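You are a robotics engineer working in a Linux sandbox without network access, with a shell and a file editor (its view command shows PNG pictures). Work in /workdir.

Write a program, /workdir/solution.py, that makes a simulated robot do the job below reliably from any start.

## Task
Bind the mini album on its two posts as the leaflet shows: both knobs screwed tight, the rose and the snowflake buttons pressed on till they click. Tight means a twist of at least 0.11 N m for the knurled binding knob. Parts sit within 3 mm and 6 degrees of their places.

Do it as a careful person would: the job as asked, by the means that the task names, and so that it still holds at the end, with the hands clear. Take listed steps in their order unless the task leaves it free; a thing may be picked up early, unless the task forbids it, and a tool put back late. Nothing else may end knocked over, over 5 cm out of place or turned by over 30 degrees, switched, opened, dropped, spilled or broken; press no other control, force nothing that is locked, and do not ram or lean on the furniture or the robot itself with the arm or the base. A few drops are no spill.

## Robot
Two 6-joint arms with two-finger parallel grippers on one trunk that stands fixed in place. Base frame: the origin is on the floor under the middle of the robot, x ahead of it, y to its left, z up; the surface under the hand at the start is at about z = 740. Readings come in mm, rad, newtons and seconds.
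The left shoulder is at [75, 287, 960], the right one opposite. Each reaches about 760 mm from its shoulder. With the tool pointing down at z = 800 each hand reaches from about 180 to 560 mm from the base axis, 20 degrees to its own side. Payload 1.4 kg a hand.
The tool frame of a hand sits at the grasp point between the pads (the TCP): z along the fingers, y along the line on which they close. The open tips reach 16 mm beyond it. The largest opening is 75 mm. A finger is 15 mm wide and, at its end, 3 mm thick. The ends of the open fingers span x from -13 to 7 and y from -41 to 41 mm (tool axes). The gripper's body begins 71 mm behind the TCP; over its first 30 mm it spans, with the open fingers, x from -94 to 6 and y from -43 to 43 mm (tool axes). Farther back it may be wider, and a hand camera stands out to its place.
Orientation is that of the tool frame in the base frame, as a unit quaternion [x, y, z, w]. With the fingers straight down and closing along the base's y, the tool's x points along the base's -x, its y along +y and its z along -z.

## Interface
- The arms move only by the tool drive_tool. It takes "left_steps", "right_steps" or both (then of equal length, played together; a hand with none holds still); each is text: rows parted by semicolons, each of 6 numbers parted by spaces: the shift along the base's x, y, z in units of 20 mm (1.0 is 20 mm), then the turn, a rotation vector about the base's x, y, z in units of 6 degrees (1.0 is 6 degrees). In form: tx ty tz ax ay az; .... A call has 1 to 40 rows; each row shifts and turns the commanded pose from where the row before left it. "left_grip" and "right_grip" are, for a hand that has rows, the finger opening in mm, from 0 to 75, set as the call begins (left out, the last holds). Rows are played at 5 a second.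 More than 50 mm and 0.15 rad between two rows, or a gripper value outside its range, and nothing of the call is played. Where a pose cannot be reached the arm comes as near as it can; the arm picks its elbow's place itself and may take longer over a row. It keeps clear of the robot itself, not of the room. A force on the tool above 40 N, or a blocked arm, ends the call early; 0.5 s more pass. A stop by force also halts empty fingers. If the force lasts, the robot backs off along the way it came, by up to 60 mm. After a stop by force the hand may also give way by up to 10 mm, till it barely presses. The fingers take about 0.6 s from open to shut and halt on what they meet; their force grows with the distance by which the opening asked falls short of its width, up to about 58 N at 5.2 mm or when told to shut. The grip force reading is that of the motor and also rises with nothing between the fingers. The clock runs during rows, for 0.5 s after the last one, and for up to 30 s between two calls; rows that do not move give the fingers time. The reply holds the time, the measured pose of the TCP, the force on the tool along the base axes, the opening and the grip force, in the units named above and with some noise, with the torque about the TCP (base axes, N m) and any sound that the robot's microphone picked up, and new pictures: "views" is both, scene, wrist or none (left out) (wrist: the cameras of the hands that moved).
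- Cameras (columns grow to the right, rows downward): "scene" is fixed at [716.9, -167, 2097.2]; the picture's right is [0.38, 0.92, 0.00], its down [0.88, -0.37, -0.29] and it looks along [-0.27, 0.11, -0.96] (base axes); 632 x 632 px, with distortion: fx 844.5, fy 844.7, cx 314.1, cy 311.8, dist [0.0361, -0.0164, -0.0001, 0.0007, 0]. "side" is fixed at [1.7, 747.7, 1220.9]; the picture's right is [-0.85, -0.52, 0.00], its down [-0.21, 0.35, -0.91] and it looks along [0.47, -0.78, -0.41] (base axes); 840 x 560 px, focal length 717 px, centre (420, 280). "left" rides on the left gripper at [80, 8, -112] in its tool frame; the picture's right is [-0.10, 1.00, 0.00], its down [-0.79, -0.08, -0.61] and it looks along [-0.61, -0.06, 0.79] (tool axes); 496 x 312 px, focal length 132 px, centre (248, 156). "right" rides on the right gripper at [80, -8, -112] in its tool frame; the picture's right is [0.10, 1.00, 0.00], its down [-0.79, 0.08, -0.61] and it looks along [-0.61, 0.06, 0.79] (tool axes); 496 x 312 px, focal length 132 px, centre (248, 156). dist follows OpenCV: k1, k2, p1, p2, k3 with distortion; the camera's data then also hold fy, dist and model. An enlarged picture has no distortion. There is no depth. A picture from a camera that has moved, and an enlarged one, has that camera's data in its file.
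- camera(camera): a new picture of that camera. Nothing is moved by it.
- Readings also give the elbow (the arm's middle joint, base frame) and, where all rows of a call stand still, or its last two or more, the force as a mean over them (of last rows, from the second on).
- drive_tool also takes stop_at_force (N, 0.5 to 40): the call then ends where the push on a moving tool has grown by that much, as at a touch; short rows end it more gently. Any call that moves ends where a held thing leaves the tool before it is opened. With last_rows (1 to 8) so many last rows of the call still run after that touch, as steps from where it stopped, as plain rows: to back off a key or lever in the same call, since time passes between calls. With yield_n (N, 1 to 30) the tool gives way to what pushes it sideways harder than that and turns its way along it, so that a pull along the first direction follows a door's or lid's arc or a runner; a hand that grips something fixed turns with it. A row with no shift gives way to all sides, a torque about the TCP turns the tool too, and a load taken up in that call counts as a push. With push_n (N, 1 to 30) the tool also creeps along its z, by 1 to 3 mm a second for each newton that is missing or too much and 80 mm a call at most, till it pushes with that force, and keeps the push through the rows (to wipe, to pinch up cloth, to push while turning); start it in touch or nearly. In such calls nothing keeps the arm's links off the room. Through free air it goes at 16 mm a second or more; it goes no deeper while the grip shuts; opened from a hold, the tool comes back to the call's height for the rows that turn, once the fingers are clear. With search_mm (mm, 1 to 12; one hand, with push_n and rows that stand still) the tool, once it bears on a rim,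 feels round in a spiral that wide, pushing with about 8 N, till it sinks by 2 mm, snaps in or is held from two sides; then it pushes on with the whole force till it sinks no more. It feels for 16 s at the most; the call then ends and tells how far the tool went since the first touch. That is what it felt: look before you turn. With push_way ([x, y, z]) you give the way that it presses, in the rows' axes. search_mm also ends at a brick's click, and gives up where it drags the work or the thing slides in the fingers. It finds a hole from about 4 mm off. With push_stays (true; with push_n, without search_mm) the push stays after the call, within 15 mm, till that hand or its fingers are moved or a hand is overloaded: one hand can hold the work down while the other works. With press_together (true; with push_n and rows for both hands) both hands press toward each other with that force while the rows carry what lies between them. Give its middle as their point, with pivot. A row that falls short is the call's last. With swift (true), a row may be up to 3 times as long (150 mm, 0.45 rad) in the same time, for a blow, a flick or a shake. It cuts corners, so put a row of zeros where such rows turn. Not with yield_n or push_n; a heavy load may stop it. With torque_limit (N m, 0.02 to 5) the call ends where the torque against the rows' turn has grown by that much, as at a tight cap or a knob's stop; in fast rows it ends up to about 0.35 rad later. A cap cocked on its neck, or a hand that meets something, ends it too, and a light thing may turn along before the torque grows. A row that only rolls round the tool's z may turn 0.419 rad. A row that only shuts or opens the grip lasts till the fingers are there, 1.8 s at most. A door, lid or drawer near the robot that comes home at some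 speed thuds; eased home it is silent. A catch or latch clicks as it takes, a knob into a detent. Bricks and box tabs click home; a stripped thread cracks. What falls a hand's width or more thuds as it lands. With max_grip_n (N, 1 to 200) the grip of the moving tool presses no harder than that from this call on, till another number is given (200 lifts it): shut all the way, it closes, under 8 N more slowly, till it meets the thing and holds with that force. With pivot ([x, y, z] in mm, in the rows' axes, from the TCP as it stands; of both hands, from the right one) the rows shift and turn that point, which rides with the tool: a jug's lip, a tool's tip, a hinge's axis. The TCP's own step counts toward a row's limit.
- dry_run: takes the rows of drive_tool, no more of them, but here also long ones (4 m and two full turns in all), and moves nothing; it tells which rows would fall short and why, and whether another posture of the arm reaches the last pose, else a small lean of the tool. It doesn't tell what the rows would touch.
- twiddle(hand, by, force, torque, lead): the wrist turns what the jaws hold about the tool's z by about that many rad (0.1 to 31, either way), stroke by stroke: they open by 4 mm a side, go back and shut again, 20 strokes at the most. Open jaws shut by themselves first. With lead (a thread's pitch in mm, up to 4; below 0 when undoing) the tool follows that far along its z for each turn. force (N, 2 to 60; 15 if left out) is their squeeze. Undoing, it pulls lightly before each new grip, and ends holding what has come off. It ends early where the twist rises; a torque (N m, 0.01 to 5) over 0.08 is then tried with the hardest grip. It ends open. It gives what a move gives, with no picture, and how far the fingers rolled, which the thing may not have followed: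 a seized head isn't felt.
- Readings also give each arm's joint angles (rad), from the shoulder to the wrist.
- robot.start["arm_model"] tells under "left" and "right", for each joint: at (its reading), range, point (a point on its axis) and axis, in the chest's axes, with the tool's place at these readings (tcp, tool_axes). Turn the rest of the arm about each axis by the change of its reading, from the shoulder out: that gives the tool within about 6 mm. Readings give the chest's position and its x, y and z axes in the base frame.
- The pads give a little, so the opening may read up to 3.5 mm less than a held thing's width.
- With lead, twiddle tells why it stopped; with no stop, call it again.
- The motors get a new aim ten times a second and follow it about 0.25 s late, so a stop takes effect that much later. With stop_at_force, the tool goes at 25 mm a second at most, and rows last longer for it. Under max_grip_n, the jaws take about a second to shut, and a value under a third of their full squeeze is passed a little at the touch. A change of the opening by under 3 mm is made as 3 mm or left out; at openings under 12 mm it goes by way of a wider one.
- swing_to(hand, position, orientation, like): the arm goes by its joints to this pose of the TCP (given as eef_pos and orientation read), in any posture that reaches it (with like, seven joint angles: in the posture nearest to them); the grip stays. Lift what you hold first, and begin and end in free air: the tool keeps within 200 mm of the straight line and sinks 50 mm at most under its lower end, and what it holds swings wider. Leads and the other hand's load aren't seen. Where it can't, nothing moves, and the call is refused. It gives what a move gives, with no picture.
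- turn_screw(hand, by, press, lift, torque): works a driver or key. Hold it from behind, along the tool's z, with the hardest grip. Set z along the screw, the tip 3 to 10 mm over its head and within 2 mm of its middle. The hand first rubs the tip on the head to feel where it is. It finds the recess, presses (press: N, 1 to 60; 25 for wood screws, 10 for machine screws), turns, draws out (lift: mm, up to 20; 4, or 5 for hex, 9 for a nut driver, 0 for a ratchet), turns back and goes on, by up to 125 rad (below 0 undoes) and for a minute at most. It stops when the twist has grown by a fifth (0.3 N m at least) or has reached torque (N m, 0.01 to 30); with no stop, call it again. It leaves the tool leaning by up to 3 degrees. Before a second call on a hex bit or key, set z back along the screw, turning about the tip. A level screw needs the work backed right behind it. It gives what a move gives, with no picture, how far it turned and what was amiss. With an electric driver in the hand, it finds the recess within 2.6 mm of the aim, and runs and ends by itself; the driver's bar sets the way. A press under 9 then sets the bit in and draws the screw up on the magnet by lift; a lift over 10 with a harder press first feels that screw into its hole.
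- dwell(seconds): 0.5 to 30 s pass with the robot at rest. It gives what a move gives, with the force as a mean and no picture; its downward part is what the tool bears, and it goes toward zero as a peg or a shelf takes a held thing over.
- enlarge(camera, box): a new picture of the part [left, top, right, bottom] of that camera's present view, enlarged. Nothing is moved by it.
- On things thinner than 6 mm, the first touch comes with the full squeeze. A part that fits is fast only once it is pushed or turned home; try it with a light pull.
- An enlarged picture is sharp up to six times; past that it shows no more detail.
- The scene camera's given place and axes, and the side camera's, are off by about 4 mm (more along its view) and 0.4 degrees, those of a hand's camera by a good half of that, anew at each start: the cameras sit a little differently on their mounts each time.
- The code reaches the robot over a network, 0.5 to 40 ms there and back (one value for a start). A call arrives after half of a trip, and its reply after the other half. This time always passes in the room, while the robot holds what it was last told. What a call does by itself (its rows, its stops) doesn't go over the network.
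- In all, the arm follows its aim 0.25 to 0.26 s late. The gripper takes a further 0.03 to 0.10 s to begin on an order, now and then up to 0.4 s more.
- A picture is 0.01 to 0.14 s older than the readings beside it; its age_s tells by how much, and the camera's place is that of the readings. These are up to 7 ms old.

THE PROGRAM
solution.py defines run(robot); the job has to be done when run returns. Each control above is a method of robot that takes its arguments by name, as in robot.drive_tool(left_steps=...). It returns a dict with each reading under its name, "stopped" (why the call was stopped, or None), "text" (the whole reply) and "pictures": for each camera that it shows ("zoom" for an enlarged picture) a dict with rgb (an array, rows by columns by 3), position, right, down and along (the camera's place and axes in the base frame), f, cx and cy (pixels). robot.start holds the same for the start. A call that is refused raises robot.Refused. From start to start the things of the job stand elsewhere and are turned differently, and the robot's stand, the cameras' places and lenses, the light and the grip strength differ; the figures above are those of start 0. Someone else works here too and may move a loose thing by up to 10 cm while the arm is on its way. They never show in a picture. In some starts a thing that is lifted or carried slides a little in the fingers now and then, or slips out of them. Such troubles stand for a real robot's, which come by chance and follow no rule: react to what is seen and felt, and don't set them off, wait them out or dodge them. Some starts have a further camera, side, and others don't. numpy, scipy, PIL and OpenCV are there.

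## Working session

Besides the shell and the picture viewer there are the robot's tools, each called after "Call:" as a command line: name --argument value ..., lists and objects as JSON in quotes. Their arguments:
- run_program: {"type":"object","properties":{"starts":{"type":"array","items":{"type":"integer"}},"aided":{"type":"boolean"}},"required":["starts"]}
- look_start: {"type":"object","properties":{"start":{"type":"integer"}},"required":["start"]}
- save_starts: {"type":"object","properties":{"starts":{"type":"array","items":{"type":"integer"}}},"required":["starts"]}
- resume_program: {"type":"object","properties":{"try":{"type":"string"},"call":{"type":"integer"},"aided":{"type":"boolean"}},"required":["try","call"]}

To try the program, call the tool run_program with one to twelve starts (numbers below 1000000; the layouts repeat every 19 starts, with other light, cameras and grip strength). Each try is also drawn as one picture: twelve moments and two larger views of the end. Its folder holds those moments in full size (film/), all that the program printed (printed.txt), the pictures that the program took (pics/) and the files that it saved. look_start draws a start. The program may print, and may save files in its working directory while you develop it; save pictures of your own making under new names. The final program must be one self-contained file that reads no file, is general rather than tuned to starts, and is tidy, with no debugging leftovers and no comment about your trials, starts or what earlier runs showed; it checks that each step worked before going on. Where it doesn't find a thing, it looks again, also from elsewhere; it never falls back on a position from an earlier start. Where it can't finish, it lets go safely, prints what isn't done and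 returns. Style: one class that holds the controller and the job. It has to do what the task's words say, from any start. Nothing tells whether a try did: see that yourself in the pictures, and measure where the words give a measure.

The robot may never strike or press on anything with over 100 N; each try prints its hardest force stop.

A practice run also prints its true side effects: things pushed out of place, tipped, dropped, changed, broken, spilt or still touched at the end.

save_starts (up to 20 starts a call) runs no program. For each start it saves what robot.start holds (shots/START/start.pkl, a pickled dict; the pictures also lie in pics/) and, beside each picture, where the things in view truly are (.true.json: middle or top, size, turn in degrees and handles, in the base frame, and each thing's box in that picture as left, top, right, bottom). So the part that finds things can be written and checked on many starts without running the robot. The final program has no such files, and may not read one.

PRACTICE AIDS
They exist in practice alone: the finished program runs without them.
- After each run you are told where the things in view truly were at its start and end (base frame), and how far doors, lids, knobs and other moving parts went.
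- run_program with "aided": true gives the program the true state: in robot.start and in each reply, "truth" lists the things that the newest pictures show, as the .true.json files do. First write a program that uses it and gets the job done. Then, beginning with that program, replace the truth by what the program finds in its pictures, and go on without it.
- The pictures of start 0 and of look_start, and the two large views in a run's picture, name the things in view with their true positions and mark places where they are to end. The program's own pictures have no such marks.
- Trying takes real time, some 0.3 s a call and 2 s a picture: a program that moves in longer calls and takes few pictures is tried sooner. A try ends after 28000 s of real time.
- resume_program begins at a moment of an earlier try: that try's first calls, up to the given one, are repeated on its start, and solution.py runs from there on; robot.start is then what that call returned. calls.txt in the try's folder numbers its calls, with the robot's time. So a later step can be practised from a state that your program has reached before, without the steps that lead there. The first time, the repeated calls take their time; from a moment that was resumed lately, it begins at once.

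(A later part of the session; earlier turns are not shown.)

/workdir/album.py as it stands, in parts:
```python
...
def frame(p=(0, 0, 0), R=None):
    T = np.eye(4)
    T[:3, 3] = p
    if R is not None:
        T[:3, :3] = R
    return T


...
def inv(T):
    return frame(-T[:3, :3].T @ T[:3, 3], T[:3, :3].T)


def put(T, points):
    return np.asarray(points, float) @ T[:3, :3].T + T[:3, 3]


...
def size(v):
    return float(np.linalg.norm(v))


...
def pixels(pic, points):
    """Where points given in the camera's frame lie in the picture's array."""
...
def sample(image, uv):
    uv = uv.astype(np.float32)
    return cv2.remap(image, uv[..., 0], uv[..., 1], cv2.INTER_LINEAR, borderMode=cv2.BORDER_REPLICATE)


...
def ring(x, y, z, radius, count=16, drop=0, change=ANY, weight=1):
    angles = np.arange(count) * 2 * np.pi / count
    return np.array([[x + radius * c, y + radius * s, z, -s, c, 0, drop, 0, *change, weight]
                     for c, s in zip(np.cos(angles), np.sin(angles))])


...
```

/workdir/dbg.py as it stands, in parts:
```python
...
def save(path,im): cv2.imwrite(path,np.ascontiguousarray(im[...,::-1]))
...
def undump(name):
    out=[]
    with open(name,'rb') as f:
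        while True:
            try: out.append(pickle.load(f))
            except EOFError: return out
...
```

```bash
cd /workdir && cat src/f_round.py src/g_scene.py
```

```text
    # ------------------------------------------------------------ knobs, buttons and rose

    def surroundings(self, skip):
        """Boxes around the jig, the album, the racks and the round parts."""
        boxes = [(self.jig, block(-50, 50, -80, 80, -12, 3)), (self.jig, block(-29, 31, -57, 57, 0, self.stack))]
        boxes += [(self.jig, block(x - 3, x + 3, y - 3, y + 3, 0, z)) for x, y, z in POSTS]
        for place in self.racks:
            x, y = (23, 42) if place.kind == 'spacer' else (43, 38)
            boxes.append((place.pose, block(-x, x, -y, y, -12, 0)))
        return boxes + [(part.pose, part.solids[0]) for part in self.loose + self.fitted if part is not skip]

    def crowding(self, arm, tool, width, boxes):
        """A cost for coming near these boxes with the hand or its camera, and for what blocks the camera's view."""
        pieces = [(1 - share) * piece[:4] + share * piece[4:] for piece in FINGER for share in (0, .5, 1)]
        finger = np.vstack(pieces) + (0, width / 2, 0)
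        camera, aim = (tool @ arm.mount)[:3, 3], put(tool, (0, 0, 10))
        points = np.vstack([put(tool, np.vstack([finger, finger * (1, -1, 1)])), camera, np.linspace(camera, aim, 20)])
        gaps = np.min([distance(points, *box) for box in boxes], 0)
        hand, lens, sight = gaps[:-21].min(), gaps[-21] - 20, gaps[-20:]
        leaflet = distance(points[:-20], self.jig @ frame((140, 0, -12)) @ turn(y=.3), block(0, 90, -210, 210, 0, 300))
        return (max(0, 7 - hand) ** 2 / 2 + max(0, 15 - lens) ** 2 / 6 + 3 * (sight < np.linspace(10, 1, 20)).sum()
                + np.clip(15 - leaflet, 0, 30).mean() + max(0, abs(camera[1]) - max(390, abs(aim[1]))) / 5)

    def facing(self, arm, place, psi):
        """The place, turned so that its x leads away from the shoulder but for the angle psi."""
        x, y, _ = place[:3, 3] - arm.points[0]
        return lying(*place[:3, 3], np.arctan2(y, x) + psi)

    def best_facing(self, arm, part, place, alpha, bend, opening):
        """The cost and the angle of the best side from which to take or put a round part."""
        boxes, best = self.surroundings(part), (np.inf, 0)
        for psi in np.radians(sorted(range(-90, 91, 15), key=abs)):
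            if psi ** 2 < best[0]:
                tool = self.facing(arm, place, psi) @ round_grip(arm.side, alpha)
                cost = psi ** 2 + self.crowding(arm, tool, 2 * ROUND[part.kind][0] + opening, boxes)
                elbow = self.elbow(arm, tool, raised(tool, 30)) if cost < best[0] else 0
                if elbow > .45:
                    best = min(best, (cost + 50 * max(0, bend - elbow) ** 2, psi))
        return best

    def plan_carry(self, part, start, end, bend):
        """The arm, its lean and its angles for carrying a round part upright between two places."""
        best = SimpleNamespace(cost=np.inf)
        for alpha, arm in product(np.radians([20, 25, 15, 30, 35, 40, 45, 50]), (self.right, self.left)):
            cost = ((alpha - .35) / .17) ** 2
            if cost < best.cost:
                taking = self.best_facing(arm, part, start, alpha, .8, 16)
                if cost + taking[0] < best.cost:
                    putting = self.best_facing(arm, part, end, alpha, bend, 8)
                    plan = SimpleNamespace(cost=cost + taking[0] + putting[0], arm=arm, alpha=alpha, psi=taking[1],
                                           end=self.facing(arm, end, putting[1]))
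                    best = min(best, plan, key=lambda plan: plan.cost)
        return best

    def free_spot(self, part):
        """The roomiest place on the table in front of the jig."""
        spots = np.array([put(self.jig, (x, y, -12)) for x in range(-150, -89, 15) for y in range(-150, 91, 15)])
        room = np.min([distance(spots, *box) for box in self.surroundings(part)], 0)
        return frame(spots[np.argmax(np.minimum(room, 45) - np.abs(spots[:, 1]) / 20)])

    def look_at_round(self, arm, part, span, doubt):
        """Finds a round part within `span` of where it is thought to stand, at a height known to `doubt`."""
        radius, height, sign, _ = PATCHES[part.kind]
        T = inv(self.camera(arm)) @ part.pose
        pic = self.zoom(arm, put(T, block(-span - 14, span + 14, -span - 14, span + 14, 0, 14)), 2)
        album = put(inv(self.camera(arm)) @ self.jig, block(-29, 31, -57, 57, 0, self.stack + 12))
        hidden = shade(pic, self.finger_solids(arm) + [album])
        uv = rectify(pic, T @ frame((0, 0, height)), span, .5)
        score = sample(patchiness(sign * warmth(pic['rgb']), radius * pic['f'] / T[2, 3]) * (hidden == 0), uv)
        start = T @ frame((*np.array(np.unravel_index(score.argmax(), score.shape)) / 2 - span, 0))
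        fit = best_fit(pic, round_model(part.kind), start, [(x, 0, 0) for x in (-4, -2, 0, 2, 4)], hidden=hidden,
                       prior=np.diag([1e-3, 1e-3, doubt ** -2] + [1e7] * 3))
        self.trace(part.kind, arm, pic, fit, T, hidden)
        seen = fit.share > .6 or part.kind == 'rose' and fit.share > .2 and score.max() > .4
        if seen:
            part.pose = lying(*(self.camera(arm) @ fit.T)[:2, 3], part.pose[2, 3], heading(part.pose))
        return seen

    def look_at_carried(self, arm):
        """Finds where the held round part sits between the fingers, at the height at which it was gripped."""
        T = inv(arm.mount) @ arm.held
        pic = self.zoom(arm, put(T, arm.part.solids[0]), 4)
        hidden = shade(pic, self.finger_solids(arm))
        fit = best_fit(pic, round_model(arm.part.kind), T, [(x, 0, 0) for x in (0, -1.5, 1.5, -3, 3)], hidden=hidden,
                       mean=T, prior=np.diag([1e-3, .1, 30, 1e5, 1e5, 1e7]), reaches=(5, 3, 2, 2))
        self.trace('carried', arm, pic, fit, T, hidden)
        if fit.share > .5:
            arm.held = arm.mount @ fit.T
        return fit.share > .5

    def look_at_cover(self, arm):
        """Where the front cover is seen, as it has some play on the posts."""
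        to_camera = inv(self.camera(arm))
        T = to_camera @ self.jig @ COVER
        pic = self.zoom(arm, put(T, block(-25, 25, -55, 55, 0, 10)), 4)
        hidden = shade(pic, self.obstacles(arm) + [put(to_camera @ part.pose, part.solids[0]) for part in self.fitted])
        fit = best_fit(pic, top_model(), T, [(0, 0, 0), (1.5, 0, 0), (-1.5, 0, 0), (0, 1.5, 0), (0, -1.5, 0)],
                       hidden=hidden, prior=np.diag([.01, .01, 3, 1e5, 1e5, 100]), reaches=(5, 3, 2, 2))
        self.trace('cover', arm, pic, fit, T, hidden)
        return self.camera(arm) @ (fit.T if fit.share > .6 else T)

    def touch_table(self, arm, target):
        """Lowers the fingertips onto the table, and takes its height as a measure of the arm."""
        for depth in (5, 10, 15):
            self.glide(arm, raised(target, -depth), speed=50, free=False)
            above = (self.tool(arm) - target)[2, 3]
            self.trace('touch', arm, dict(miss=gap(target, self.tool(arm))))
            if above > 3 - depth:
                return above
        return above

    def take_round(self, plan, part):
        """Picks a round part up with the fingertips level with its foot."""
        arm, grip, width = plan.arm, round_grip(plan.arm.side, plan.alpha), 2 * ROUND[part.kind][0]
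        part.pose = self.facing(arm, part.pose, plan.psi)
        self.travel(arm, raised(part.pose, 45) @ grip, grip=width + 16)
        if not self.twice(self.look_at_round, arm, part, 22, 1.5):
            raise Lost
        self.settle(arm, raised(part.pose, 20) @ grip, 3)
        if not self.twice(self.look_at_round, arm, part, 8, 1.5):
            raise Lost
        for _ in range(3):
            self.settle(arm, raised(part.pose, 7) @ grip, 2)
            above = self.touch_table(arm, part.pose @ grip)
            touched = new_part(part.kind, raised(part.pose, above))
            if above > 6 or not self.twice(self.look_at_round, arm, touched, 8, .3):
                break
            part.pose = raised(touched.pose, -above)
            held = inv(self.tool(arm)) @ touched.pose
            miss = (grip @ held)[:3, 3]
            self.trace('at', arm, dict(miss=np.r_[miss, 0, 0, 0]))
            if abs(miss[0]) < 2.2 and abs(miss[1]) < 4:
                self.hold_still(arm, 3, grip=0, max_grip_n=30)
                self.trace('shut', arm, dict(w=self.read(arm, 'width')))
                if not self.holds(arm, width, 2.5):
                    break
                arm.part, arm.held = part, frame((0, -held[1, 3], 0)) @ held
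                self.glide(arm, raised(self.tool(arm), 25), speed=100)
                self.check_hold(arm, width)
                self.look_at_carried(arm)
                return True
        self.let_go(arm, 35)
        return False

    def put_on(self, plan, seat):
        """Sets the held part onto its post or stud, and gives the pose of that tip; None if it won't go on."""
        arm, width = plan.arm, 2 * ROUND[plan.arm.part.kind][0]
        tip = lying(*put(self.jig @ COVER, seat), heading(plan.end))
        self.travel(arm, raised(tip, 28) @ inv(arm.held))
        self.check_hold(arm, width)
        if not self.twice(self.look_at_jig, arm):
            self.look_at_jig(arm, lost=True)
        self.settle(arm, raised(tip, 20) @ inv(arm.held), 4)
        for count, shift in enumerate(TRIALS[:16]):
            self.glide(arm, raised(tip, 7) @ inv(arm.held), speed=60)
            self.check_hold(arm, width)
            self.look_at_carried(arm)
            tip = lying(*put(self.look_at_cover(arm), seat), heading(plan.end))
            goal = frame(np.multiply((*shift, 0), .7)) @ tip
            miss = self.aim(arm, arm.held, goal, tolerance=.45)
            if size(miss[:2]) > 4:
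                break
            z = self.dip(arm, arm.held, goal, 7)
            self.trace('dip', arm, dict(miss=miss, at=(self.tool(arm) @ arm.held - goal)[:2, 3], z=z))
            if z < -2 and self.holds(arm, width):
                return tip
            # The part has come down on the tip: that tells its height, and with it its place along the line of sight.
            arm.held = arm.held @ frame((0, 0, -np.clip(z, -1.5, 4) * (.4 if count and abs(z) < 1 else .9)))
        self.glide(arm, raised(self.tool(arm), 25), speed=60, free=False)
        return None

    def sweep(self, arm, axis, hand, end, step, press=0.0, **options):
        """Turns the hand about an upright axis to the angle `end`, pressing down on the way."""
        start = heading(inv(axis) @ self.tool(arm) @ inv(hand))
        count = int(abs(end - start) / step) + 3
        poses = [raised(axis, -press * (t < 1)) @ turn(z=start + (end - start) * t * (.6 + .4 * t * (3 - 2 * t))) @ hand
                 for t in np.arange(1, count + 1) / count]
        stopped = self.follow(arm, poses, wait=True, free=not press, **options)
        return stopped, heading(inv(axis) @ self.tool(arm) @ inv(hand)) - start

    def stroke_ends(self, arm, axis, hand):
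        """How far the hand can turn about the axis, clockwise and back."""
        ends = []
        for sign in (-1, 1):
            angles = sign * np.radians([60, 50, 40, 30, 20])
            ends.append(next((a for a in angles if self.elbow(arm, axis @ turn(z=a) @ hand) > .85), angles[-1]))
        return ends

    def screw_tight(self, plan, tip):
        """Turns the knob down stroke by stroke, until the torque has stopped two strokes in a row."""
        arm, hand, axis = plan.arm, round_grip(plan.arm.side, plan.alpha), raised(tip, -4.5)
        end, start = self.stroke_ends(arm, axis, hand)
        turns, stops, misses = -self.sweep(arm, axis, hand, end, .125, 4)[1] / (2 * np.pi), 0, 0
        self.unload(arm)
        arm.part = arm.held = None
        while turns < 12 and stops < 2 and misses < 2:
            self.sweep(arm, axis, hand, start, .25, grip=32, swift=True)
            force = dict(max_grip_n=200, torque_limit=TIGHT) if turns > 5.2 else dict(max_grip_n=20)
            stopped, angle = self.sweep(arm, axis, hand, end, .125, 3, grip=0, **force)
            held = self.holds(arm, 2 * ROUND['knob'][0], 3)
            self.trace('stroke', arm, dict(turns=turns, angle=np.degrees(angle), w=self.read(arm, 'width'), stop=bool(stopped),
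                                           at=(self.tool(arm) @ inv(hand) - axis)[:3, 3]))
            stops = stops + 1 if held and 'torque' in str(stopped) else 0
            misses = 0 if held else misses + 1
            turns -= angle / (2 * np.pi) * held
        self.let_go(arm, 40)
        if misses:
            raise Lost
        if stops < 2:
            raise Stuck('a knob does not get tight')
        return True

    def press_home(self, plan, tip, snaps):
        """Presses the held part straight down, harder and harder, until a snap beyond so many is heard."""
        arm = plan.arm
        for _ in range(3):
            arm.way = np.zeros(6)
            slack, (T, J, _) = arm.q + self.lead(arm, arm.q, arm.way), self.true_tool(arm, arm.q, arm.play)
            give = (J[:3] - skew(T[:3, :3] @ arm.held[:3, 3]) @ J[3:])[2] / STIFFNESS
            for force in (7, 12, 17, 22):
                stopped = self.send(arm, [slack - give * (force - less) for less in (3, 1.5, 0, 0, 0)])
                self.trace('press', arm, dict(f=force, F=self.read(arm, 'force'), snaps=self.snaps - snaps,
                                              at=(self.tool(arm) @ arm.held - tip)[:3, 3]))
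                if stopped or self.snaps > snaps and force > 7:
                    break
            self.send(arm, [slack - give * force / 2, slack, slack])
            if self.snaps > snaps:
                self.let_go(arm, 40)
                return True
            if (self.tool(arm) @ arm.held - tip)[2, 3] > -2 or not self.holds(arm, 2 * ROUND[arm.part.kind][0]):
                break
            pose = self.tool(arm) @ arm.held
            self.hold_still(arm, 2, grip=self.read(arm, 'width') + 8)
            self.glide(arm, raised(self.tool(arm), 3), speed=40, free=False)
            self.hold_still(arm, 3, grip=0, max_grip_n=45)
            arm.held = inv(self.tool(arm)) @ pose
        self.glide(arm, raised(self.tool(arm), 20), speed=60)
        return False

    def fit_round(self, kind, seat):
        """One attempt at fitting a knob, the rose or a button to its seat."""
        end = self.jig @ COVER @ frame(seat) @ frame((0, 0, 4))
        plan, part = min(((self.plan_carry(part, part.pose, end, 1.15), part) for part in self.located(kind)),
                         key=lambda choice: choice[0].cost)
        spot = None
        if plan.cost > 15:
            spot = self.free_spot(part)
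            relay = self.plan_carry(part, part.pose, spot, .8)
            plan, spot = (relay, spot) if relay.cost + 8 < plan.cost else (plan, None)
        if plan.cost == np.inf:
            raise Stuck(f'the {kind} is out of reach')
        arm = plan.arm
        self.trace('plan', arm, dict(leans=np.degrees([plan.alpha, plan.psi]), cost=plan.cost, relay=spot is not None))
        self.make_way(arm)
        if not self.take_round(plan, part):
            return False
        snaps = self.snaps
        tip = self.put_on(plan, seat) if spot is None else None
        if tip is None or not (self.screw_tight(plan, tip) if kind == 'knob' else self.press_home(plan, tip, snaps)):
            self.check_hold(arm, 2 * ROUND[kind][0])
            self.set_down(arm, part if spot is None else new_part(kind, plan.end))
            return False
        part.pose = self.jig @ COVER @ frame((*seat[:2], 2.4))
        self.loose = [other for other in self.loose if other is not part]
        self.fitted.append(part)
        return True

    # ------------------------------------------------------------ looking with the scene camera

    def stand_aside(self, arm, place):
        """Swings the hand out of the scene camera's view of the table."""
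        x, y, z, yaw = place
        self.glide(arm, raised(self.tool(arm), max(0, 930 - self.tool(arm)[2, 3])),
                   lying(x, y * arm.side, z, yaw * arm.side) @ FINGERS_DOWN, speed=300)

    def top_view(self):
        """The table as from straight above at the height of the racks, one cell to the millimetre."""
        whole = self.scene
        x, y = np.meshgrid(np.arange(*AREA[0]), np.arange(*AREA[1]), indexing='ij')
        points = put(inv(camera_pose(whole)), np.stack([x, y, 0 * x + RAILS], -1))
        rgb, seen = np.zeros(x.shape + (3,), np.float32), in_picture(whole, pixels(whole, points), 1)
        for rows, cols in product(*[np.array_split(np.arange(n), parts) for n, parts in zip(x.shape, (2, 3))]):
            tile = np.ix_(rows, cols)
            uv = pixels(whole, points[tile][seen[tile]])
            if len(uv) > 100:
                box = np.clip([uv.min(0) - 8, uv.max(0) + 8], 0, whole['rgb'].shape[1::-1]).astype(int).ravel().tolist()
                pic = self.robot.enlarge(camera='scene', box=box)['pictures']['zoom']
                rgb[tile] = sample(pic['rgb'], pixels(pic, points[tile]))
        return new_view(rgb * seen[..., None], np.array(whole['position']))

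    def survey(self, kinds, yaws):
        """Looks for the jig, and for as many parts of these kinds as are still to be fitted."""
        for attempt, place in enumerate(ASIDE):
            for arm in (self.left, self.right):
                self.stand_aside(arm, place)
            view = self.top_view()
            self.trace('view', None, view)
            if self.jig is None:
                self.jig = next(iter(find_flat(view, 'jig', np.radians(np.arange(-12, 13, 1.5)), 1, 1.05)), None)
            for kind in kinds:
                count = self.todo.count(kind)
                if kind in ROUND:
                    places = find_round(view, kind, count, .3 - .03 * attempt)
                else:
                    places = find_flat(view, kind, yaws, count, 1.12 - .06 * attempt)
                if len(places) > sum(part.kind == kind for part in self.loose):
                    self.loose = [part for part in self.loose if part.kind != kind] + [new_part(kind, T) for T in places]
            kinds = [kind for kind in kinds if sum(part.kind == kind for part in self.loose) < self.todo.count(kind)]
            if self.jig is not None and not kinds:
                break
        if self.jig is None:
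            raise Stuck('the jig is not to be seen')
        self.note_floors()

    def note_floors(self):
        """A rack has a bar under the near edge of its first sheet; a sheet that has fallen onto the jig lies on that."""
        sheets = [part for part in self.loose if part.kind not in ROUND]
        for part in sheets:
            nearer = [put(inv(part.pose), other.pose[:3, 3]) for other in sheets if other is not part]
            if distance(part.pose[None, :3, 3], self.jig, block(-50, 50, -80, 80, -20, 60))[0] < 15:
                part.floor = RAILS
            elif part.pose[2, 3] == RAILS and not any(-100 < x < 0 and abs(y) < 30 for x, y, _ in nearer):
                part.floor = TABLE + 4

    def located(self, kind):
        """The loose parts of a kind; they are looked for if none is known."""
        if not any(part.kind == kind for part in self.loose):
            self.survey([kind], np.radians(np.arange(-90, 90, 3)))
        parts = [part for part in self.loose if part.kind == kind]
        if not parts:
            raise Stuck(f'no {kind} is to be seen')
        return parts

    # ------------------------------------------------------------ the job

    def persist(self, step, kind, *where):
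        """Repeats a step until it has worked, and looks for its part again whenever that is lost."""
        for _ in range(10):
            try:
                if step(kind, *where):
                    return self.todo.remove(kind)
            except Lost:
                self.trace('lost', self.left, dict(t=self.reading['t']))
                self.loose = [part for part in self.loose if part.kind != kind]
                for arm in (self.left, self.right):
                    if arm.part:
                        self.let_go(arm, 35)
        raise Stuck(f'the {kind} would not go into place')

    def clear_hands(self):
        """Puts back whatever is still held, and takes both hands away from the work."""
        for arm in (self.left, self.right):
            if arm.part:
                self.set_down(arm, arm.part)
            if self.jig is not None:
                self.rest(arm)

    def run(self):
        try:
            self.survey(sorted(set(self.todo)), np.radians(np.arange(-30, 31, 3)))
            self.racks = [new_part(part.kind, part.pose, part.floor) for part in self.loose if part.kind not in ROUND]
            for arm in (self.right, self.left):
                self.calibrate_on_jig(arm)
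            for kind in SHEETS:
                self.persist(self.bind_sheet, kind)
            for kind, seat in SEATS:
                self.persist(self.fit_round, kind, seat)
        except (Stuck, self.robot.Refused) as trouble:
            print(f'Stopped: {trouble}. Not yet fitted: {", ".join(self.todo)}.')
        self.clear_hands()


def run(robot):
    AlbumBinder(robot).run()
```

```bash
cd /workdir && cat devbase.py dbg.py tmp/full_dev.py tmp/stat2.py tmp/stat3.py; nproc; ls runs | tail -15
```

```text
from album import *
from dbg import *
import copy
rad=np.radians
JIG={0:(490,-50),1:(540,-100),2:(490,50),3:(440,0),4:(440,0),5:(440,0),6:(440,-100),7:(540,0),8:(440,50),9:(440,50),10:(440,-100),11:(490,-50),12:(440,0),13:(490,50),14:(440,-100),15:(490,50),16:(440,-50),17:(490,50),18:(440,0)}
JIG={k:(v[0]-3.5,v[1]-5) for k,v in JIG.items()}
START=int(os.getcwd().split('start')[-1].split('_')[0]) if 'start' in os.getcwd() else 0
def say(*a):
    with open('log.txt','a') as f: print(*a,file=f)
class Dev(AlbumBinder):
    n=0
    def trace(s,tag,arm,pic=None,fit=None,T=None,hidden=None,**kw):
        if isinstance(pic,dict) and 'rgb' not in pic: return say('  ',tag,*[f'{k}={sixd(v) if k=="miss" else np.round(np.array(v)*1,2)}' for k,v in pic.items()])
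        s.n+=1
        if pic is not None: save(f'd{s.n:03d}_{tag}.jpg',draw(pic,[fit] if fit else [],hidden=hidden))
        a=copy.copy(arm); a.picture=None
        dump('log.pkl',dict(n=s.n,tag=tag,arm=copy.deepcopy(a),pic=pic and dict(pic,rgb=cv2.imencode('.jpg',pic['rgb'],[1,95])[1]),fit=fit,T=T,hidden=None if hidden is None else cv2.imencode('.png',hidden)[1],tool=s.tool(arm),width=float(s.read(arm,'width')),stack=s.stack,jig=s.jig,**kw))
        if fit: say(f'[{s.n}]',tag,arm.name,'%.2f %d'%(fit.share,fit.score),sixd(untwist(inv(T)@fit.T)))
    def show(s,arm,tag,T=None):
        say(tag,'t=%.1f'%s.reading['t'],'err',sixd(gap(T,s.tool(arm))) if T is not None else '','F',s.read(arm,'force'),'w',s.read(arm,'width'),s.read(arm,'grasp_force'),s.reading['stopped'] or '')
    def park(s,a): s.glide(a,frame((230,330*a.side,930))@grip_pose(a.side,rad(15)),grip=75)
    def truth(s,word): return sorted([t for t in s.robot.start['truth'] if word in t['name']],key=lambda t:t['centre'][0])
    def sheet(s,t): return lying(*t['centre'][:2],752,rad(t['yaw']+90))@frame((3.5 if 'page' in t['name'] else 0,0,0))
def guarded(f):
    import traceback
    try: f()
    except Exception: say(traceback.format_exc())
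def keep_state(s,name='state.pkl'):
    pickle.dump({k:v for k,v in s.__dict__.items() if k!='robot'},open(name,'wb'))
def resumed(cls,robot,path):
    s=cls.__new__(cls); s.__dict__.update(pickle.load(open(path,'rb'))); s.robot=robot; return s

import time
class Full(Dev):
    t0=time.time()
    def note(s,reply):
        if reply.get('heard') or (reply['stopped'] and 'torque grew' not in reply['stopped']): say('EVENT t=%.0f'%reply['t'],reply.get('heard'),reply['stopped'])
        if time.time()-s.t0>8000 or reply['t']>3000: raise RuntimeError('dev cap')
        return super().note(reply)
    def trace(s,tag,a,pic=None,*r,**kw):
        if tag=='view': s.n+=1; return save(f'd{s.n:03d}_view.jpg',pic.rgb.astype(np.uint8))
        if tag=='seated': return say('seated')
        super().trace(tag,a,pic,*r,**kw)
    def survey(s,*a):
        super().survey(*a); say('SURVEY jig',sixd(untwist(s.jig)),*['%s%s'%(p.kind,np.r_[p.pose[:2,3],np.degrees(heading(p.pose)),p.floor].round().astype(int)) for p in s.loose])
    def persist(s,step,kind,*w):
        say('=====',kind,'t=%.0f wall=%.0f cpu=%.0f calls=%d'%(s.reading['t'],time.time()-s.t0,time.process_time(),s.robot.count),time.strftime('%H:%M'))
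        keep_state(s,'state%02d.pkl'%(16-len(s.todo))); super().persist(step,kind,*w)
    def clear_hands(s):
        super().clear_hands(); say('===== END todo',s.todo,'t=%.0f wall=%.0f cpu=%.0f'%(s.reading['t'],time.time()-s.t0,time.process_time()))
class Counted:
    def __init__(s,r): s.r=r; s.count=0; s.start=r.start; s.Refused=r.Refused
    def __getattr__(s,k):
        f=getattr(s.r,k)
        def g(**kw): s.count+=1; return f(**kw)
        return g
import numpy as np, cv2, pickle, os
np.set_printoptions(precision=2,suppress=True,linewidth=190)
def save(path,im): cv2.imwrite(path,np.ascontiguousarray(im[...,::-1]))
def draw(p,fits,k=2,hidden=None):
    im=cv2.resize(p['rgb'],None,fx=k,fy=k,interpolation=cv2.INTER_CUBIC)
    if hidden is not None: im[cv2.resize(cv2.morphologyEx(hidden,cv2.MORPH_GRADIENT,np.ones((2,2))),None,fx=k,fy=k)>160]=(255,255,0)
    for f in fits:
        for uv,ok,g in zip(f.uv,f.visible,f.good):
            if ok: cv2.circle(im,tuple(np.rint(((uv+.5)*k-.5)*8).astype(int).tolist()),6,(0,255,0) if g else (255,0,0),-1,cv2.LINE_AA,3)
    return im
def dump(name,obj):
    with open(name,'ab') as f: pickle.dump(obj,f)
def undump(name):
    out=[]
    with open(name,'rb') as f:
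        while True:
            try: out.append(pickle.load(f))
            except EOFError: return out
def sixd(x): return np.r_[x[:3],np.degrees(x[3:])]
import sys; sys.path.insert(0,'/workdir')
from devbase import *
cv2.setNumThreads(1)
def run(robot): guarded(Full(Counted(robot)).run)
import sys,re,glob,numpy as np
run=sys.argv[1]
for d in sorted(glob.glob(f'runs/{run}_start*')):
    out=[]
    for blk in open(d+'/log.txt').read().split('===== ')[1:]:
        k=blk.split()[0]
        if k=='END': out.append('END'+re.search(r'todo (\[.*\]) t=(\d+) wall=(\d+)',blk).expand(r' \1 t=\2 w=\3')[-60:]); continue
        p=blk.count('plan leans'); n=blk.count('dip miss'); l=blk.count('lost t'); ev=len([e for e in re.findall(r'EVENT.*',blk) if 'snap None' not in e])
        lean=re.findall(r'leans=\[\s*(\d+)\.\s+(-?\d+)',blk); arm=re.findall(r'(?:held|carried) (\w)',blk)
        out.append(f"{k[:3]}{arm[-1] if arm else ''}{'/'.join(lean[-1]) if lean else ''}:{n}"+(f'p{p}' if p!=1 else '')+(f'L{l}' if l else '')+(f'E{ev}' if ev else ''))
    print(d.split('start')[1],' '.join(out))
import sys,re,glob,numpy as np
run=sys.argv[1]
for d in sorted(glob.glob(f'runs/{run}_start*')):
    prev=''
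    for l in open(d+'/log.txt'):
        m=re.match(r'\[(\d+)\] (\w+) (\w+) ([\d.]+) (\d+) \[(.*)\]',l)
        if not m: 
            if 'plan' in l: prev='plan'
            continue
        v=np.array(m[6].split(),float); tag=m[2]
        big=np.linalg.norm(v[:3])>(2 if tag in('held','carried') else 11 if prev=='plan' else 4) or np.linalg.norm(v[3:])>(3 if tag=='held' else 5)
        if int(m[1])>14 and (big or float(m[4])<.7 and tag not in('knob','carried','rose')) and tag!='fingers': print(d[-2:],l.strip()[:100])
        prev=tag
2
025_start8
025_start9
026_start0
027_start0
028_start38
028_start39
028_start40
028_start41
028_start44
028_start45
028_start46
028_start48
028_start52
028_start55
029_start39
```

```bash
cd /workdir && python tmp/stat2.py 028; grep -h -E "\] (knob|carried|button|rose) " runs/028_start41/log.txt | head -40; echo; grep -h -E "\] (knob|carried|button|rose) " runs/028_start44/log.txt | head -20;  echo; grep -h -E "\] (knob|carried|button|rose) " runs/028_start48/log.txt | head -60
```

```text
38 purl30/8:1 spar25/3:2 teal30/8:3 spar25/3:2 whil35/6:2 spar25/3:2 redl30/8:2p2 spar25/3:2 grel30/8:4 spar25/3:1 covl30/8:1 knor25/0:2 knor20/0:1 rosr20/0:2 butr20/0:2 butr40/30:2p3 END [] t=1522 w=2781
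39 pur30/20:0p10 ENDer', 'knob', 'knob', 'rose', 'button', 'button'] t=411 w=580
40 purl25/0:1 spa25/16:0p10L1E2 ENDer', 'knob', 'knob', 'rose', 'button', 'button'] t=770 w=880
41 purl20/0:1 spar20/0:4 teal20/0:1 spar20/0:1 whil20/0:1 spar20/0:2 redl20/0:1 spar20/0:2 grel20/0:1 spar20/0:2 covl20/0:2 knol20/0:1 kno20/0:0p10 END ['knob', 'rose', 'button', 'button'] t=1022 w=1613
44 purl30/3:1 spar20/0:1 teal30/3:3 spar20/0:1 whil30/3:1 spar20/0:4 redl30/6:1 spar20/0:3 grel30/3:1 spar20/0:2 covl30/3:1 knor20/0:1 kno20/-15:0p10L10 END ['knob', 'rose', 'button', 'button'] t=1224 w=1821
45 purl25/12:1 spar25/16:2p2 teal25/12:1 spar25/16:6 whil30/6:2 spar25/16:2 redl25/12:2 spar25/16:1 grel30/8:1 spar25/12:1 covl30/8:1 knol30/0:120p9L1
46 purl20/0:1 spar25/3:2 teal20/0:1 spar25/3:2 whil20/0:1 spar25/3:1 redl20/0:1 spar25/3:1 grel20/0:1 spar25/3:1 covl20/0:1 kno30/0:0p10L10 END ['knob', 'knob', 'rose', 'button', 'button'] t=1105 w=1471
48 purl25/8:1 spar20/0:2 teal25/6:4 spar20/0:4 whil30/3:2 spar20/0:2 redl25/8:2 spar20/0:2 grel25/8:1 spar20/0:1 covl30/3:2 knor20/0:1p3 knor25/0:1 rosr20/0:1 butr20/0:2 butr20/0:1 END [] t=1342 w=2360
52 purl30/3:1 spar20/0:5 teal30/0:2 spar20/0:1 whil30/0:5 spar20/0:1 redl20/16:2 spar20/0:1 grel30/3:1 spar20/0:2 covl30/3:1 knor20/0:1 knor25/-30:7 rosr20/0:4 butr20/0:3 butr20/0:1 END [] t=1432 w=2458
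55 purl25/0:1 spar25/16:1 teal20/0:2 spar25/16:4 whil20/0:1 spar25/16:5 redl20/12:14 spar25/16:1 grel25/0:6 spar30/12:2 covl25/0:2 kno30/0:0p9L3E2
[83] knob left 0.91 15 [-0.49  1.81  0.01  0.    0.   -0.  ]
[84] knob left 0.92 14 [-0.51 -0.6   0.81  0.   -0.   -0.  ]
[85] knob left 0.63 10 [ 0.81  0.26  0.02 -0.   -0.    0.  ]
[86] carried left 0.57 8 [-2.33 -0.    0.    0.   -0.    0.  ]
[88] carried left 0.56 5 [ 0.04  0.06  0.    0.   -0.   -0.  ]
[90] knob right 1.00 22 [-2.87 -0.81  0.81 -0.   -0.   -0.  ]
[91] knob right 0.92 15 [-0.04 -0.03  1.38 -0.   -0.   -0.  ]
[92] knob right 0.44 8 [ 0.8   0.16  0.01 -0.   -0.   -0.  ]
[93] knob right 0.53 8 [ 0.75  0.1   0.01 -0.   -0.   -0.  ]
[94] knob right 1.00 24 [ 0.06 -0.05  0.64 -0.   -0.    0.  ]
[95] knob right 0.81 16 [ 0.04  0.34  1.08  0.   -0.    0.  ]
[96] knob right 0.48 9 [ 0.42 -0.11  0.01 -0.   -0.   -0.  ]
[97] knob right 0.53 10 [ 0.23 -0.82  0.03 -0.    0.   -0.  ]
[98] knob right 1.00 23 [-0.36 -0.49  0.59 -0.   -0.    0.  ]
[99] knob right 0.99 18 [-0.23 -0.19  1.45 -0.   -0.    0.  ]
[100] knob right 0.59 9 [1.09 0.16 0.02 0.   0.   0.  ]
[101] knob right 0.55 9 [ 1.1   0.16  0.02  0.   -0.    0.  ]
[102] knob right 1.00 24 [ 0.42  0.74  0.49 -0.   -0.    0.  ]
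[103] knob right 1.00 19 [-0.31  0.11  1.55 -0.   -0.    0.  ]
[104] knob right 0.51 8 [ 1.13  0.21  0.01  0.   -0.   -0.  ]
[105] knob right 0.53 9 [ 1.1   0.16  0.02  0.    0.   -0.  ]
[106] knob right 1.00 22 [ 0.36 -0.43  0.62  0.   -0.    0.  ]
[107] knob right 0.97 15 [-0.4  -0.03  1.36 -0.   -0.   -0.  ]
[108] knob right 0.53 10 [ 1.2   0.19  0.03 -0.    0.   -0.  ]
[109] knob right 0.53 10 [ 1.28  0.18  0.03 -0.    0.   -0.  ]
[110] knob right 1.00 24 [ 0.32  0.05  0.55 -0.   -0.    0.  ]
[111] knob right 0.95 15 [-0.37 -0.09  1.28  0.   -0.   -0.  ]
[112] knob right 0.43 8 [ 1.37  0.2   0.01  0.   -0.    0.  ]
[113] knob right 0.43 9 [ 1.38  0.21  0.01  0.   -0.    0.  ]
[114] knob right 1.00 22 [ 0.52 -0.1   0.67 -0.   -0.    0.  ]
[115] knob right 0.99 19 [-0.67  0.08  1.35 -0.   -0.    0.  ]
[116] knob right 0.57 10 [1.14 0.17 0.03 0.   0.   0.  ]
[117] knob right 0.55 9 [1.25 0.31 0.02 0.   0.   0.  ]
[118] knob right 1.00 21 [ 0.56  0.04  0.78 -0.   -0.    0.  ]
[119] knob right 1.00 18 [-0.43  0.04  1.5   0.   -0.    0.  ]
[120] knob right 0.41 9 [ 1.19 -0.23  0.01  0.   -0.    0.  ]
[121] knob right 0.45 9 [ 1.2  -0.25  0.01  0.   -0.   -0.  ]
[122] knob right 1.00 22 [ 0.33 -0.34  0.52 -0.   -0.    0.  ]
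[123] knob right 0.65 14 [ 0.46  0.01  0.67 -0.   -0.   -0.  ]
[124] knob right 0.45 9 [ 0.44  0.17  0.01  0.   -0.   -0.  ]

[85] knob right 0.99 20 [-0.1  -1.97  0.29  0.   -0.   -0.  ]
[86] knob right 0.92 15 [-0.41  2.48  1.02  0.   -0.    0.  ]
[87] knob right 0.75 13 [ 0.1  -0.31  0.02  0.    0.    0.  ]
[88] knob right 0.61 14 [ 0.08 -0.13  0.02  0.    0.    0.  ]
[89] carried right 0.70 8 [ 0.22 -0.01  0.   -0.   -0.   -0.  ]
[91] carried right 0.45 6 [-0.32 -0.09  0.   -0.   -0.   -0.  ]
[93] knob right 0.97 20 [-0.47  3.27  0.82  0.   -0.    0.  ]
[94] knob right 0.44 11 [ 1.34 -2.46  0.45  0.   -0.   -0.  ]
[95] knob right 0.56 11 [ 1.07 -2.6   0.58 -0.    0.   -0.  ]
[97] knob right 0.92 18 [ 0.47  0.41  0.54  0.   -0.    0.  ]
[98] knob right 0.47 11 [ 0.4  -0.31  0.43  0.   -0.   -0.  ]
[99] knob right 0.45 10 [ 0.55 -0.26  0.36  0.   -0.   -0.  ]
[101] knob right 0.88 17 [ 0.72  0.6   0.51  0.   -0.   -0.  ]
[102] knob right 0.45 11 [ 0.1  -0.18  0.33  0.   -0.   -0.  ]
[103] knob right 0.53 11 [-0.17  0.04  0.63  0.    0.    0.  ]
[105] knob right 0.89 17 [ 0.74  0.45  0.57  0.   -0.    0.  ]
[106] knob right 0.56 11 [-0.2   0.25  0.73 -0.   -0.    0.  ]
[107] knob right 0.47 10 [0.08 0.09 0.45 0.   0.   0.  ]
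[109] knob right 0.96 19 [ 0.34  0.34  0.6   0.   -0.    0.  ]
[110] knob right 0.53 10 [0.46 0.38 0.66 0.   0.   0.  ]

[93] knob right 0.97 18 [-0.58 -2.    0.74 -0.   -0.    0.  ]
[94] knob right 0.97 17 [-0.47  0.07  1.48 -0.   -0.   -0.  ]
[95] knob right 0.52 9 [ 0.71 -0.07  0.02 -0.   -0.   -0.  ]
[96] knob right 0.57 10 [ 0.75 -0.04  0.03 -0.   -0.   -0.  ]
[97] knob right 1.00 21 [ 0.9   0.47  0.7  -0.   -0.    0.  ]
[98] knob right 0.87 14 [-0.46 -0.43  1.37 -0.   -0.   -0.  ]
[99] knob right 0.53 11 [ 0.29  0.07  0.02 -0.   -0.   -0.  ]
[100] knob right 0.55 11 [ 0.28  0.09  0.02 -0.   -0.   -0.  ]
[101] knob right 1.00 21 [ 0.46  0.08  0.92 -0.   -0.    0.  ]
[102] knob right 0.96 16 [-0.87  0.69  1.66 -0.   -0.    0.  ]
[103] knob right 0.60 10 [ 0.87 -0.67  0.02 -0.   -0.   -0.  ]
[104] knob right 0.61 13 [ 0.84 -0.48  0.03  0.   -0.    0.  ]
[105] carried right 0.67 9 [-0.81 -0.02 -0.   -0.   -0.    0.  ]
[107] carried right 0.45 5 [-0.08  0.08  0.   -0.   -0.    0.  ]
[109] knob right 1.00 20 [-2.24 -1.71  0.8  -0.   -0.    0.  ]
[110] knob right 0.72 15 [-0.41  0.06  1.14 -0.   -0.   -0.  ]
[111] knob right 0.61 12 [0.16 0.67 0.04 0.   0.   0.  ]
[112] carried right 0.73 13 [-2.95 -0.08 -0.   -0.   -0.    0.  ]
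[114] carried right 0.45 6 [-0.03  0.05  0.   -0.   -0.   -0.  ]
[116] rose right 0.79 12 [-0.06  0.97 -0.24 -0.   -0.   -0.  ]
[117] rose right 0.68 10 [ 0.35  0.14 -0.33  0.   -0.   -0.  ]
[118] rose right 0.77 8 [-0.63  0.08 -0.05 -0.   -0.    0.  ]
[119] rose right 0.66 6 [ 0.13 -0.14 -0.06 -0.   -0.   -0.  ]
[120] carried right 0.93 17 [-0.58 -0.04 -0.02 -0.   -0.01  0.  ]
[122] carried right 0.93 21 [-0.09 -0.01 -0.02 -0.   -0.01  0.  ]
[124] button right 0.90 34 [-1.94  0.06  0.69 -0.   -0.   -0.  ]
[125] button right 0.90 30 [ 0.21  0.38  0.54 -0.   -0.   -0.  ]
[126] button right 0.87 27 [ 0.29 -0.62  0.05 -0.   -0.    0.  ]
[127] carried right 0.98 35 [-0.83 -0.11 -0.02  0.01  0.01  0.  ]
[129] carried right 0.90 25 [-0.08 -0.02  0.02  0.01  0.   -0.  ]
[131] carried right 0.94 19 [ 0.75  0.06  0.04  0.01 -0.02 -0.  ]
[133] button right 0.97 37 [-2.01 -1.43  0.89 -0.   -0.   -0.  ]
[134] button right 0.89 34 [ 0.14  0.16  1.13  0.   -0.   -0.  ]
[135] button right 0.88 24 [-0.21 -0.18  0.1   0.   -0.    0.  ]
[136] button right 0.85 23 [-0.14 -0.02  0.09  0.   -0.    0.  ]
[137] button right 0.84 24 [ 0.22 -0.04  0.1   0.   -0.    0.  ]
[138] carried right 1.00 36 [-0.24 -0.11  0.02  0.   -0.02  0.  ]
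[140] carried right 0.90 21 [-0.05 -0.06  0.03 -0.01 -0.01 -0.  ]
```

```bash
cd /workdir && cat > tmp/kv.py <<'E'
import sys; sys.path.insert(0,'/workdir')
from album import *
from dbg import *
L=[]
for s,ns in ((41,(90,91,92,86,88)),(44,(93,94,89,91,87)),(48,(95,105,107,112,114)),(45,None)):
    E=undump(f'runs/028_start{s}/log.pkl')
    if ns is None: ns=[e['n'] for e in E if e['tag']=='carried'][:5]
    for e in E:
        if e['n'] in ns:
            im=cv2.imdecode(e['pic']['rgb'],1)
            uv=pixels(e['pic'],put(e['fit'].T,(0,0,6))); k=e['pic']['f']/e['fit'].T[2,3]
            h=int(k*17); M=np.array([[160/h,0,160-uv[0]*160/h],[0,160/h,160-uv[1]*160/h]])
            im=cv2.warpAffine(im,M,(320,320),flags=cv2.INTER_CUBIC)
            cv2.putText(im,f"{s}/{e['n']} {e['tag']} k={k:.1f}",(3,14),0,.5,(255,255,0),1)
            L.append(im)
save('tmp/kv.png',np.vstack([np.hstack(L[i:i+5]) for i in range(0,20,5)]))
E
python tmp/kv.py
```

```text
(no output)
```

View /workdir/tmp/kv.png

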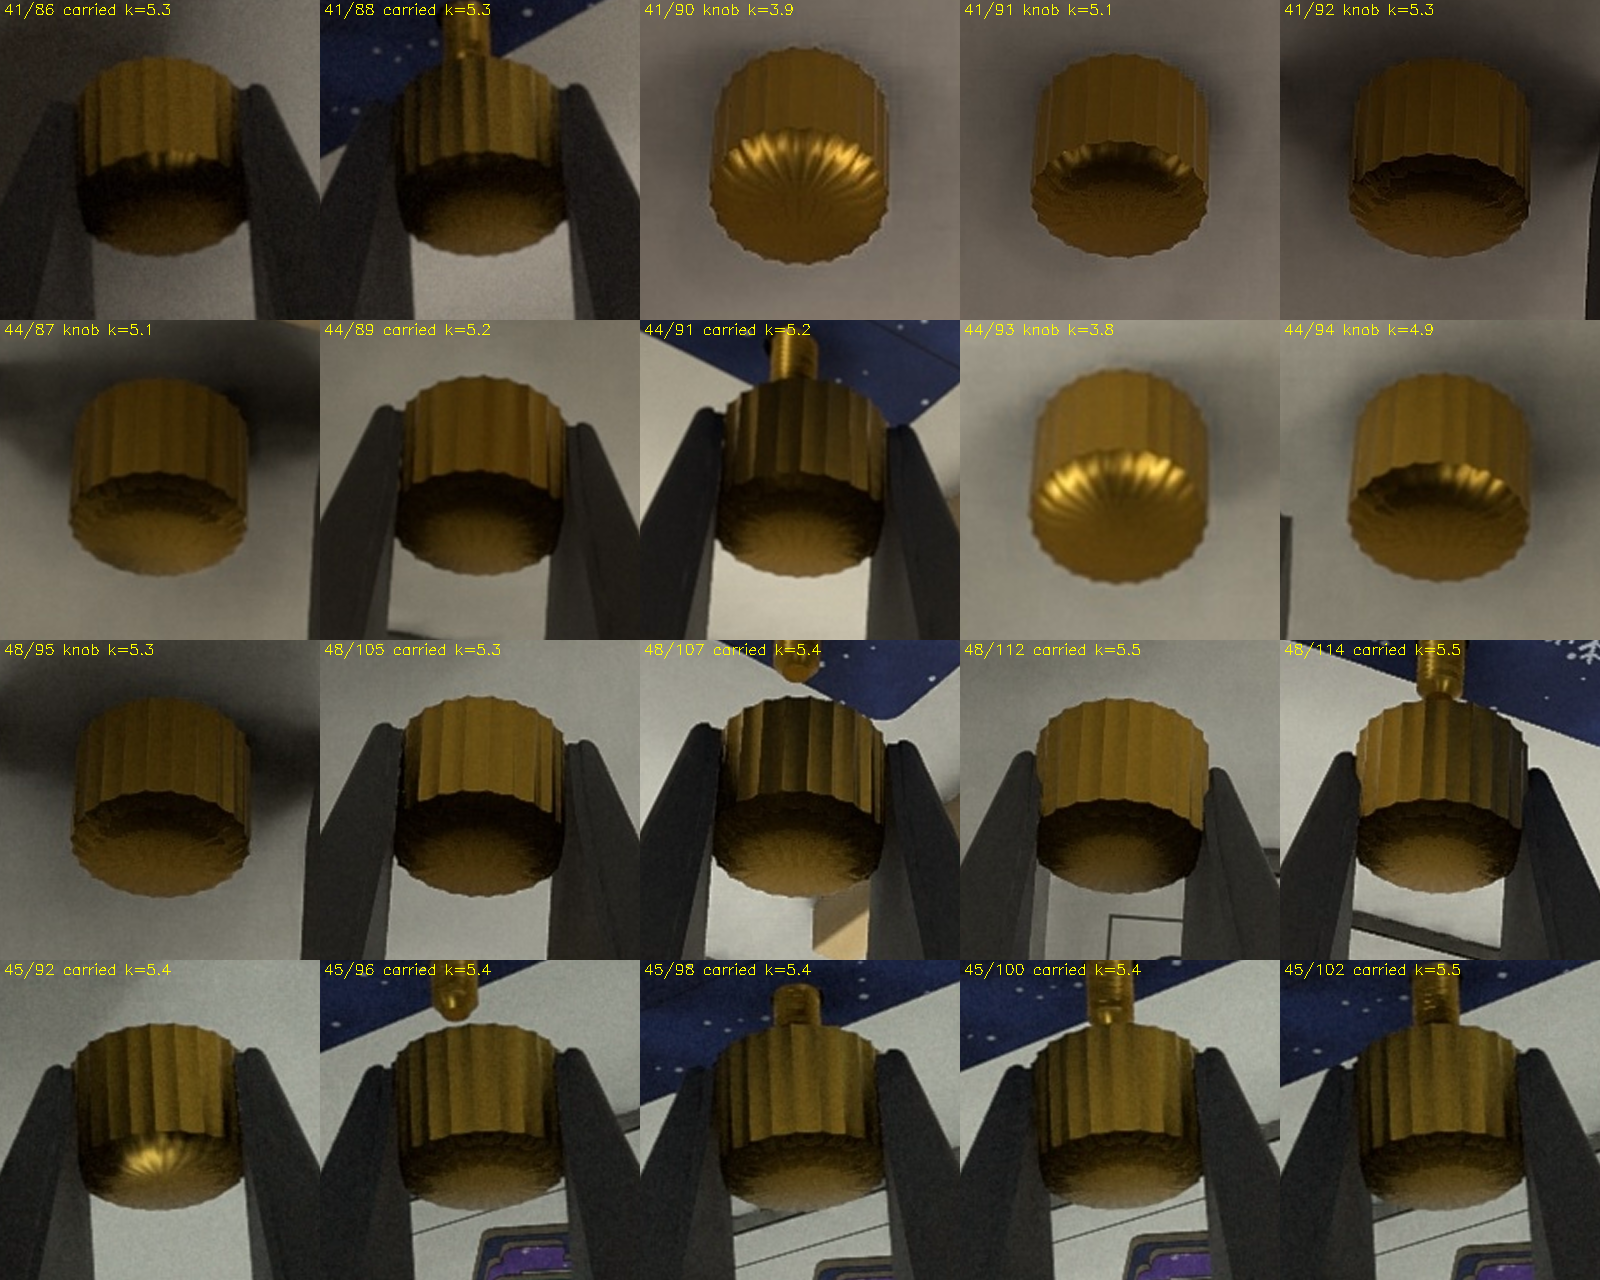

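```bash
cd /workdir && cat > tmp/kfit.py <<'E'
import sys; sys.path.insert(0,'/workdir')
from album import *
from dbg import *
from scipy.optimize import least_squares
D=[]
for s in (38,41,44,45,46,48,52):
    E=[e for e in undump(f'runs/028_start{s}/log.pkl') if e['tag']=='knob' and e['fit'] is not None]
    for e in E[:6]:
        pic=dict(e['pic'],rgb=cv2.imdecode(e['pic']['rgb'],1)); T=e['fit'].T
        w=cv2.GaussianBlur(pic['rgb'].astype(np.float32),(0,0),.7)
        w=(w[...,0]-w[...,2])/(w[...,0]+w[...,2]+10)
        c=pixels(pic,put(T,(0,0,6))); k=pic['f']/T[2,3]
        pts=[]
        for a in np.arange(72)*np.pi/36:
            r=np.arange(7,14,.05)*k; line=c+np.outer(r,[np.cos(a),np.sin(a)])
            p=sample(w,line[None])[0]; g=p[:-8]-p[8:]
            i=g.argmax()
            if g[i]>.08: pts.append(line[i+4])
        if len(pts)>60: D.append((s,e['n'],pic,T,np.array(pts)))
print(len(D))
def sil(prof,pic,T):
    P=np.vstack([ring(0,0,z,r,96)[:,:3] for r,z in prof]); uv=pixels(pic,put(T,P))
    return uv
def resid(prof,pic,T,pts):
    uv=sil(prof,pic,T); a=np.arange(180)*np.pi/90; N=np.c_[np.cos(a),np.sin(a)]
    h=(uv@N.T).max(0)
    return ((pts@N.T)-h).max(1)/(pic['f']/T[2,3])
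def prof(p): return [(p[0],0),(p[0],p[1]),(p[2],p[3]),(p[4],p[5])]
def f(x):
    out=[]
    for i,(s,n,pic,T,pts) in enumerate(D):
        d=x[6+3*i:9+3*i]; out+= [resid(prof(x),pic,T@frame(d),pts),[(d[2]+0)/15]]
    return np.concatenate(out)
from scipy.sparse import lil_matrix
x0=np.r_[8.9,10,7.5,12,4,13,np.zeros(3*len(D))]
S=lil_matrix((len(f(x0)),len(x0))); r0=0
for i,d in enumerate(D):
    n=len(d[4])+1; S[r0:r0+n,:6]=1; S[r0:r0+n,6+3*i:9+3*i]=1; r0+=n
r=least_squares(f,x0,loss='soft_l1',f_scale=.15,jac_sparsity=S,diff_step=None,max_nfev=60)
print(r.x[:6]); print(np.median(np.abs(r.fun)),np.percentile(np.abs(r.fun),90))
for i,(s,n,pic,T,pts) in enumerate(D):
    eye=inv(T)[:3,3]; print(s,n,r.x[6+3*i:9+3*i],'elev %.0f dist %.0f'%(np.degrees(np.arctan2(eye[2],np.hypot(*eye[:2]))),size(eye)))
E
time python tmp/kfit.py
```

```text
42
[ 8.56 10.93  7.51 12.01  4.   13.  ]
0.06805521864849232 0.25224260567789114
38 93 [-4.25 -0.2   4.2 ] elev 45 dist 179
38 94 [-4.23 -0.31  3.45] elev 40 dist 160
38 95 [-5.26 -0.4   3.58] elev 34 dist 149
38 96 [-4.81 -0.43  3.34] elev 34 dist 147
38 103 [-4.53 -0.31  5.24] elev 49 dist 183
38 104 [-3.92 -0.3   3.72] elev 44 dist 161
41 83 [-2.91  0.2   3.52] elev 51 dist 182
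41 84 [-3.39  0.3   3.33] elev 45 dist 163
41 85 [-4.41  0.19  3.57] elev 39 dist 151
41 90 [-4.42 -0.27  5.35] elev 50 dist 176
41 91 [-4.5  -0.18  4.24] elev 44 dist 159
41 92 [-5.81 -0.28  4.55] elev 38 dist 149
44 85 [-4.32 -0.29  5.15] elev 50 dist 187
44 86 [-4.39 -0.4   4.28] elev 44 dist 166
44 87 [-5.06 -0.37  4.07] elev 39 dist 157
44 88 [-5.17 -0.41  4.19] elev 39 dist 153
44 93 [-4.92 -0.34  5.88] elev 50 dist 182
44 94 [-6.14 -0.2   6.04] elev 44 dist 166
45 89 [-3.72  0.15  3.3 ] elev 42 dist 174
45 90 [-4.59  0.19  3.13] elev 35 dist 159
45 91 [-5.46  0.29  3.06] elev 29 dist 148
45 128 [-4.13  0.13  3.5 ] elev 41 dist 172
45 129 [-4.49  0.21  3.1 ] elev 35 dist 157
45 130 [-4.9   0.15  2.83] elev 29 dist 149
46 73 [-6.06 -0.14  5.41] elev 42 dist 177
46 74 [-6.88 -0.61  5.15] elev 36 dist 159
46 75 [-6.69 -0.59  5.02] elev 36 dist 159
46 77 [-6.01 -0.13  5.47] elev 42 dist 177
46 78 [-6.87 -0.63  5.12] elev 36 dist 159
46 79 [-6.73 -0.65  5.01] elev 36 dist 159
48 93 [-4.35 -0.3   5.37] elev 51 dist 182
48 94 [-4.24 -0.3   4.17] elev 45 dist 161
48 95 [-5.16 -0.18  4.3 ] elev 40 dist 150
48 96 [-5.33 -0.16  4.43] elev 40 dist 150
48 97 [-4.19 -0.36  5.05] elev 50 dist 182
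48 98 [-4.07 -0.28  4.01] elev 44 dist 162
52 91 [-3.61 -0.08  4.34] elev 50 dist 181
52 92 [-3.81 -0.31  3.74] elev 45 dist 161
52 93 [-4.72 -0.25  3.79] elev 39 dist 148
52 98 [-3.72 -0.11  3.97] elev 47 dist 178
52 99 [-3.29 -0.1   2.76] elev 41 dist 159
52 100 [-4.61 -0.09  3.22] elev 35 dist 147
real	0m14.761s
user	0m14.698s
sys	0m0.224s
```

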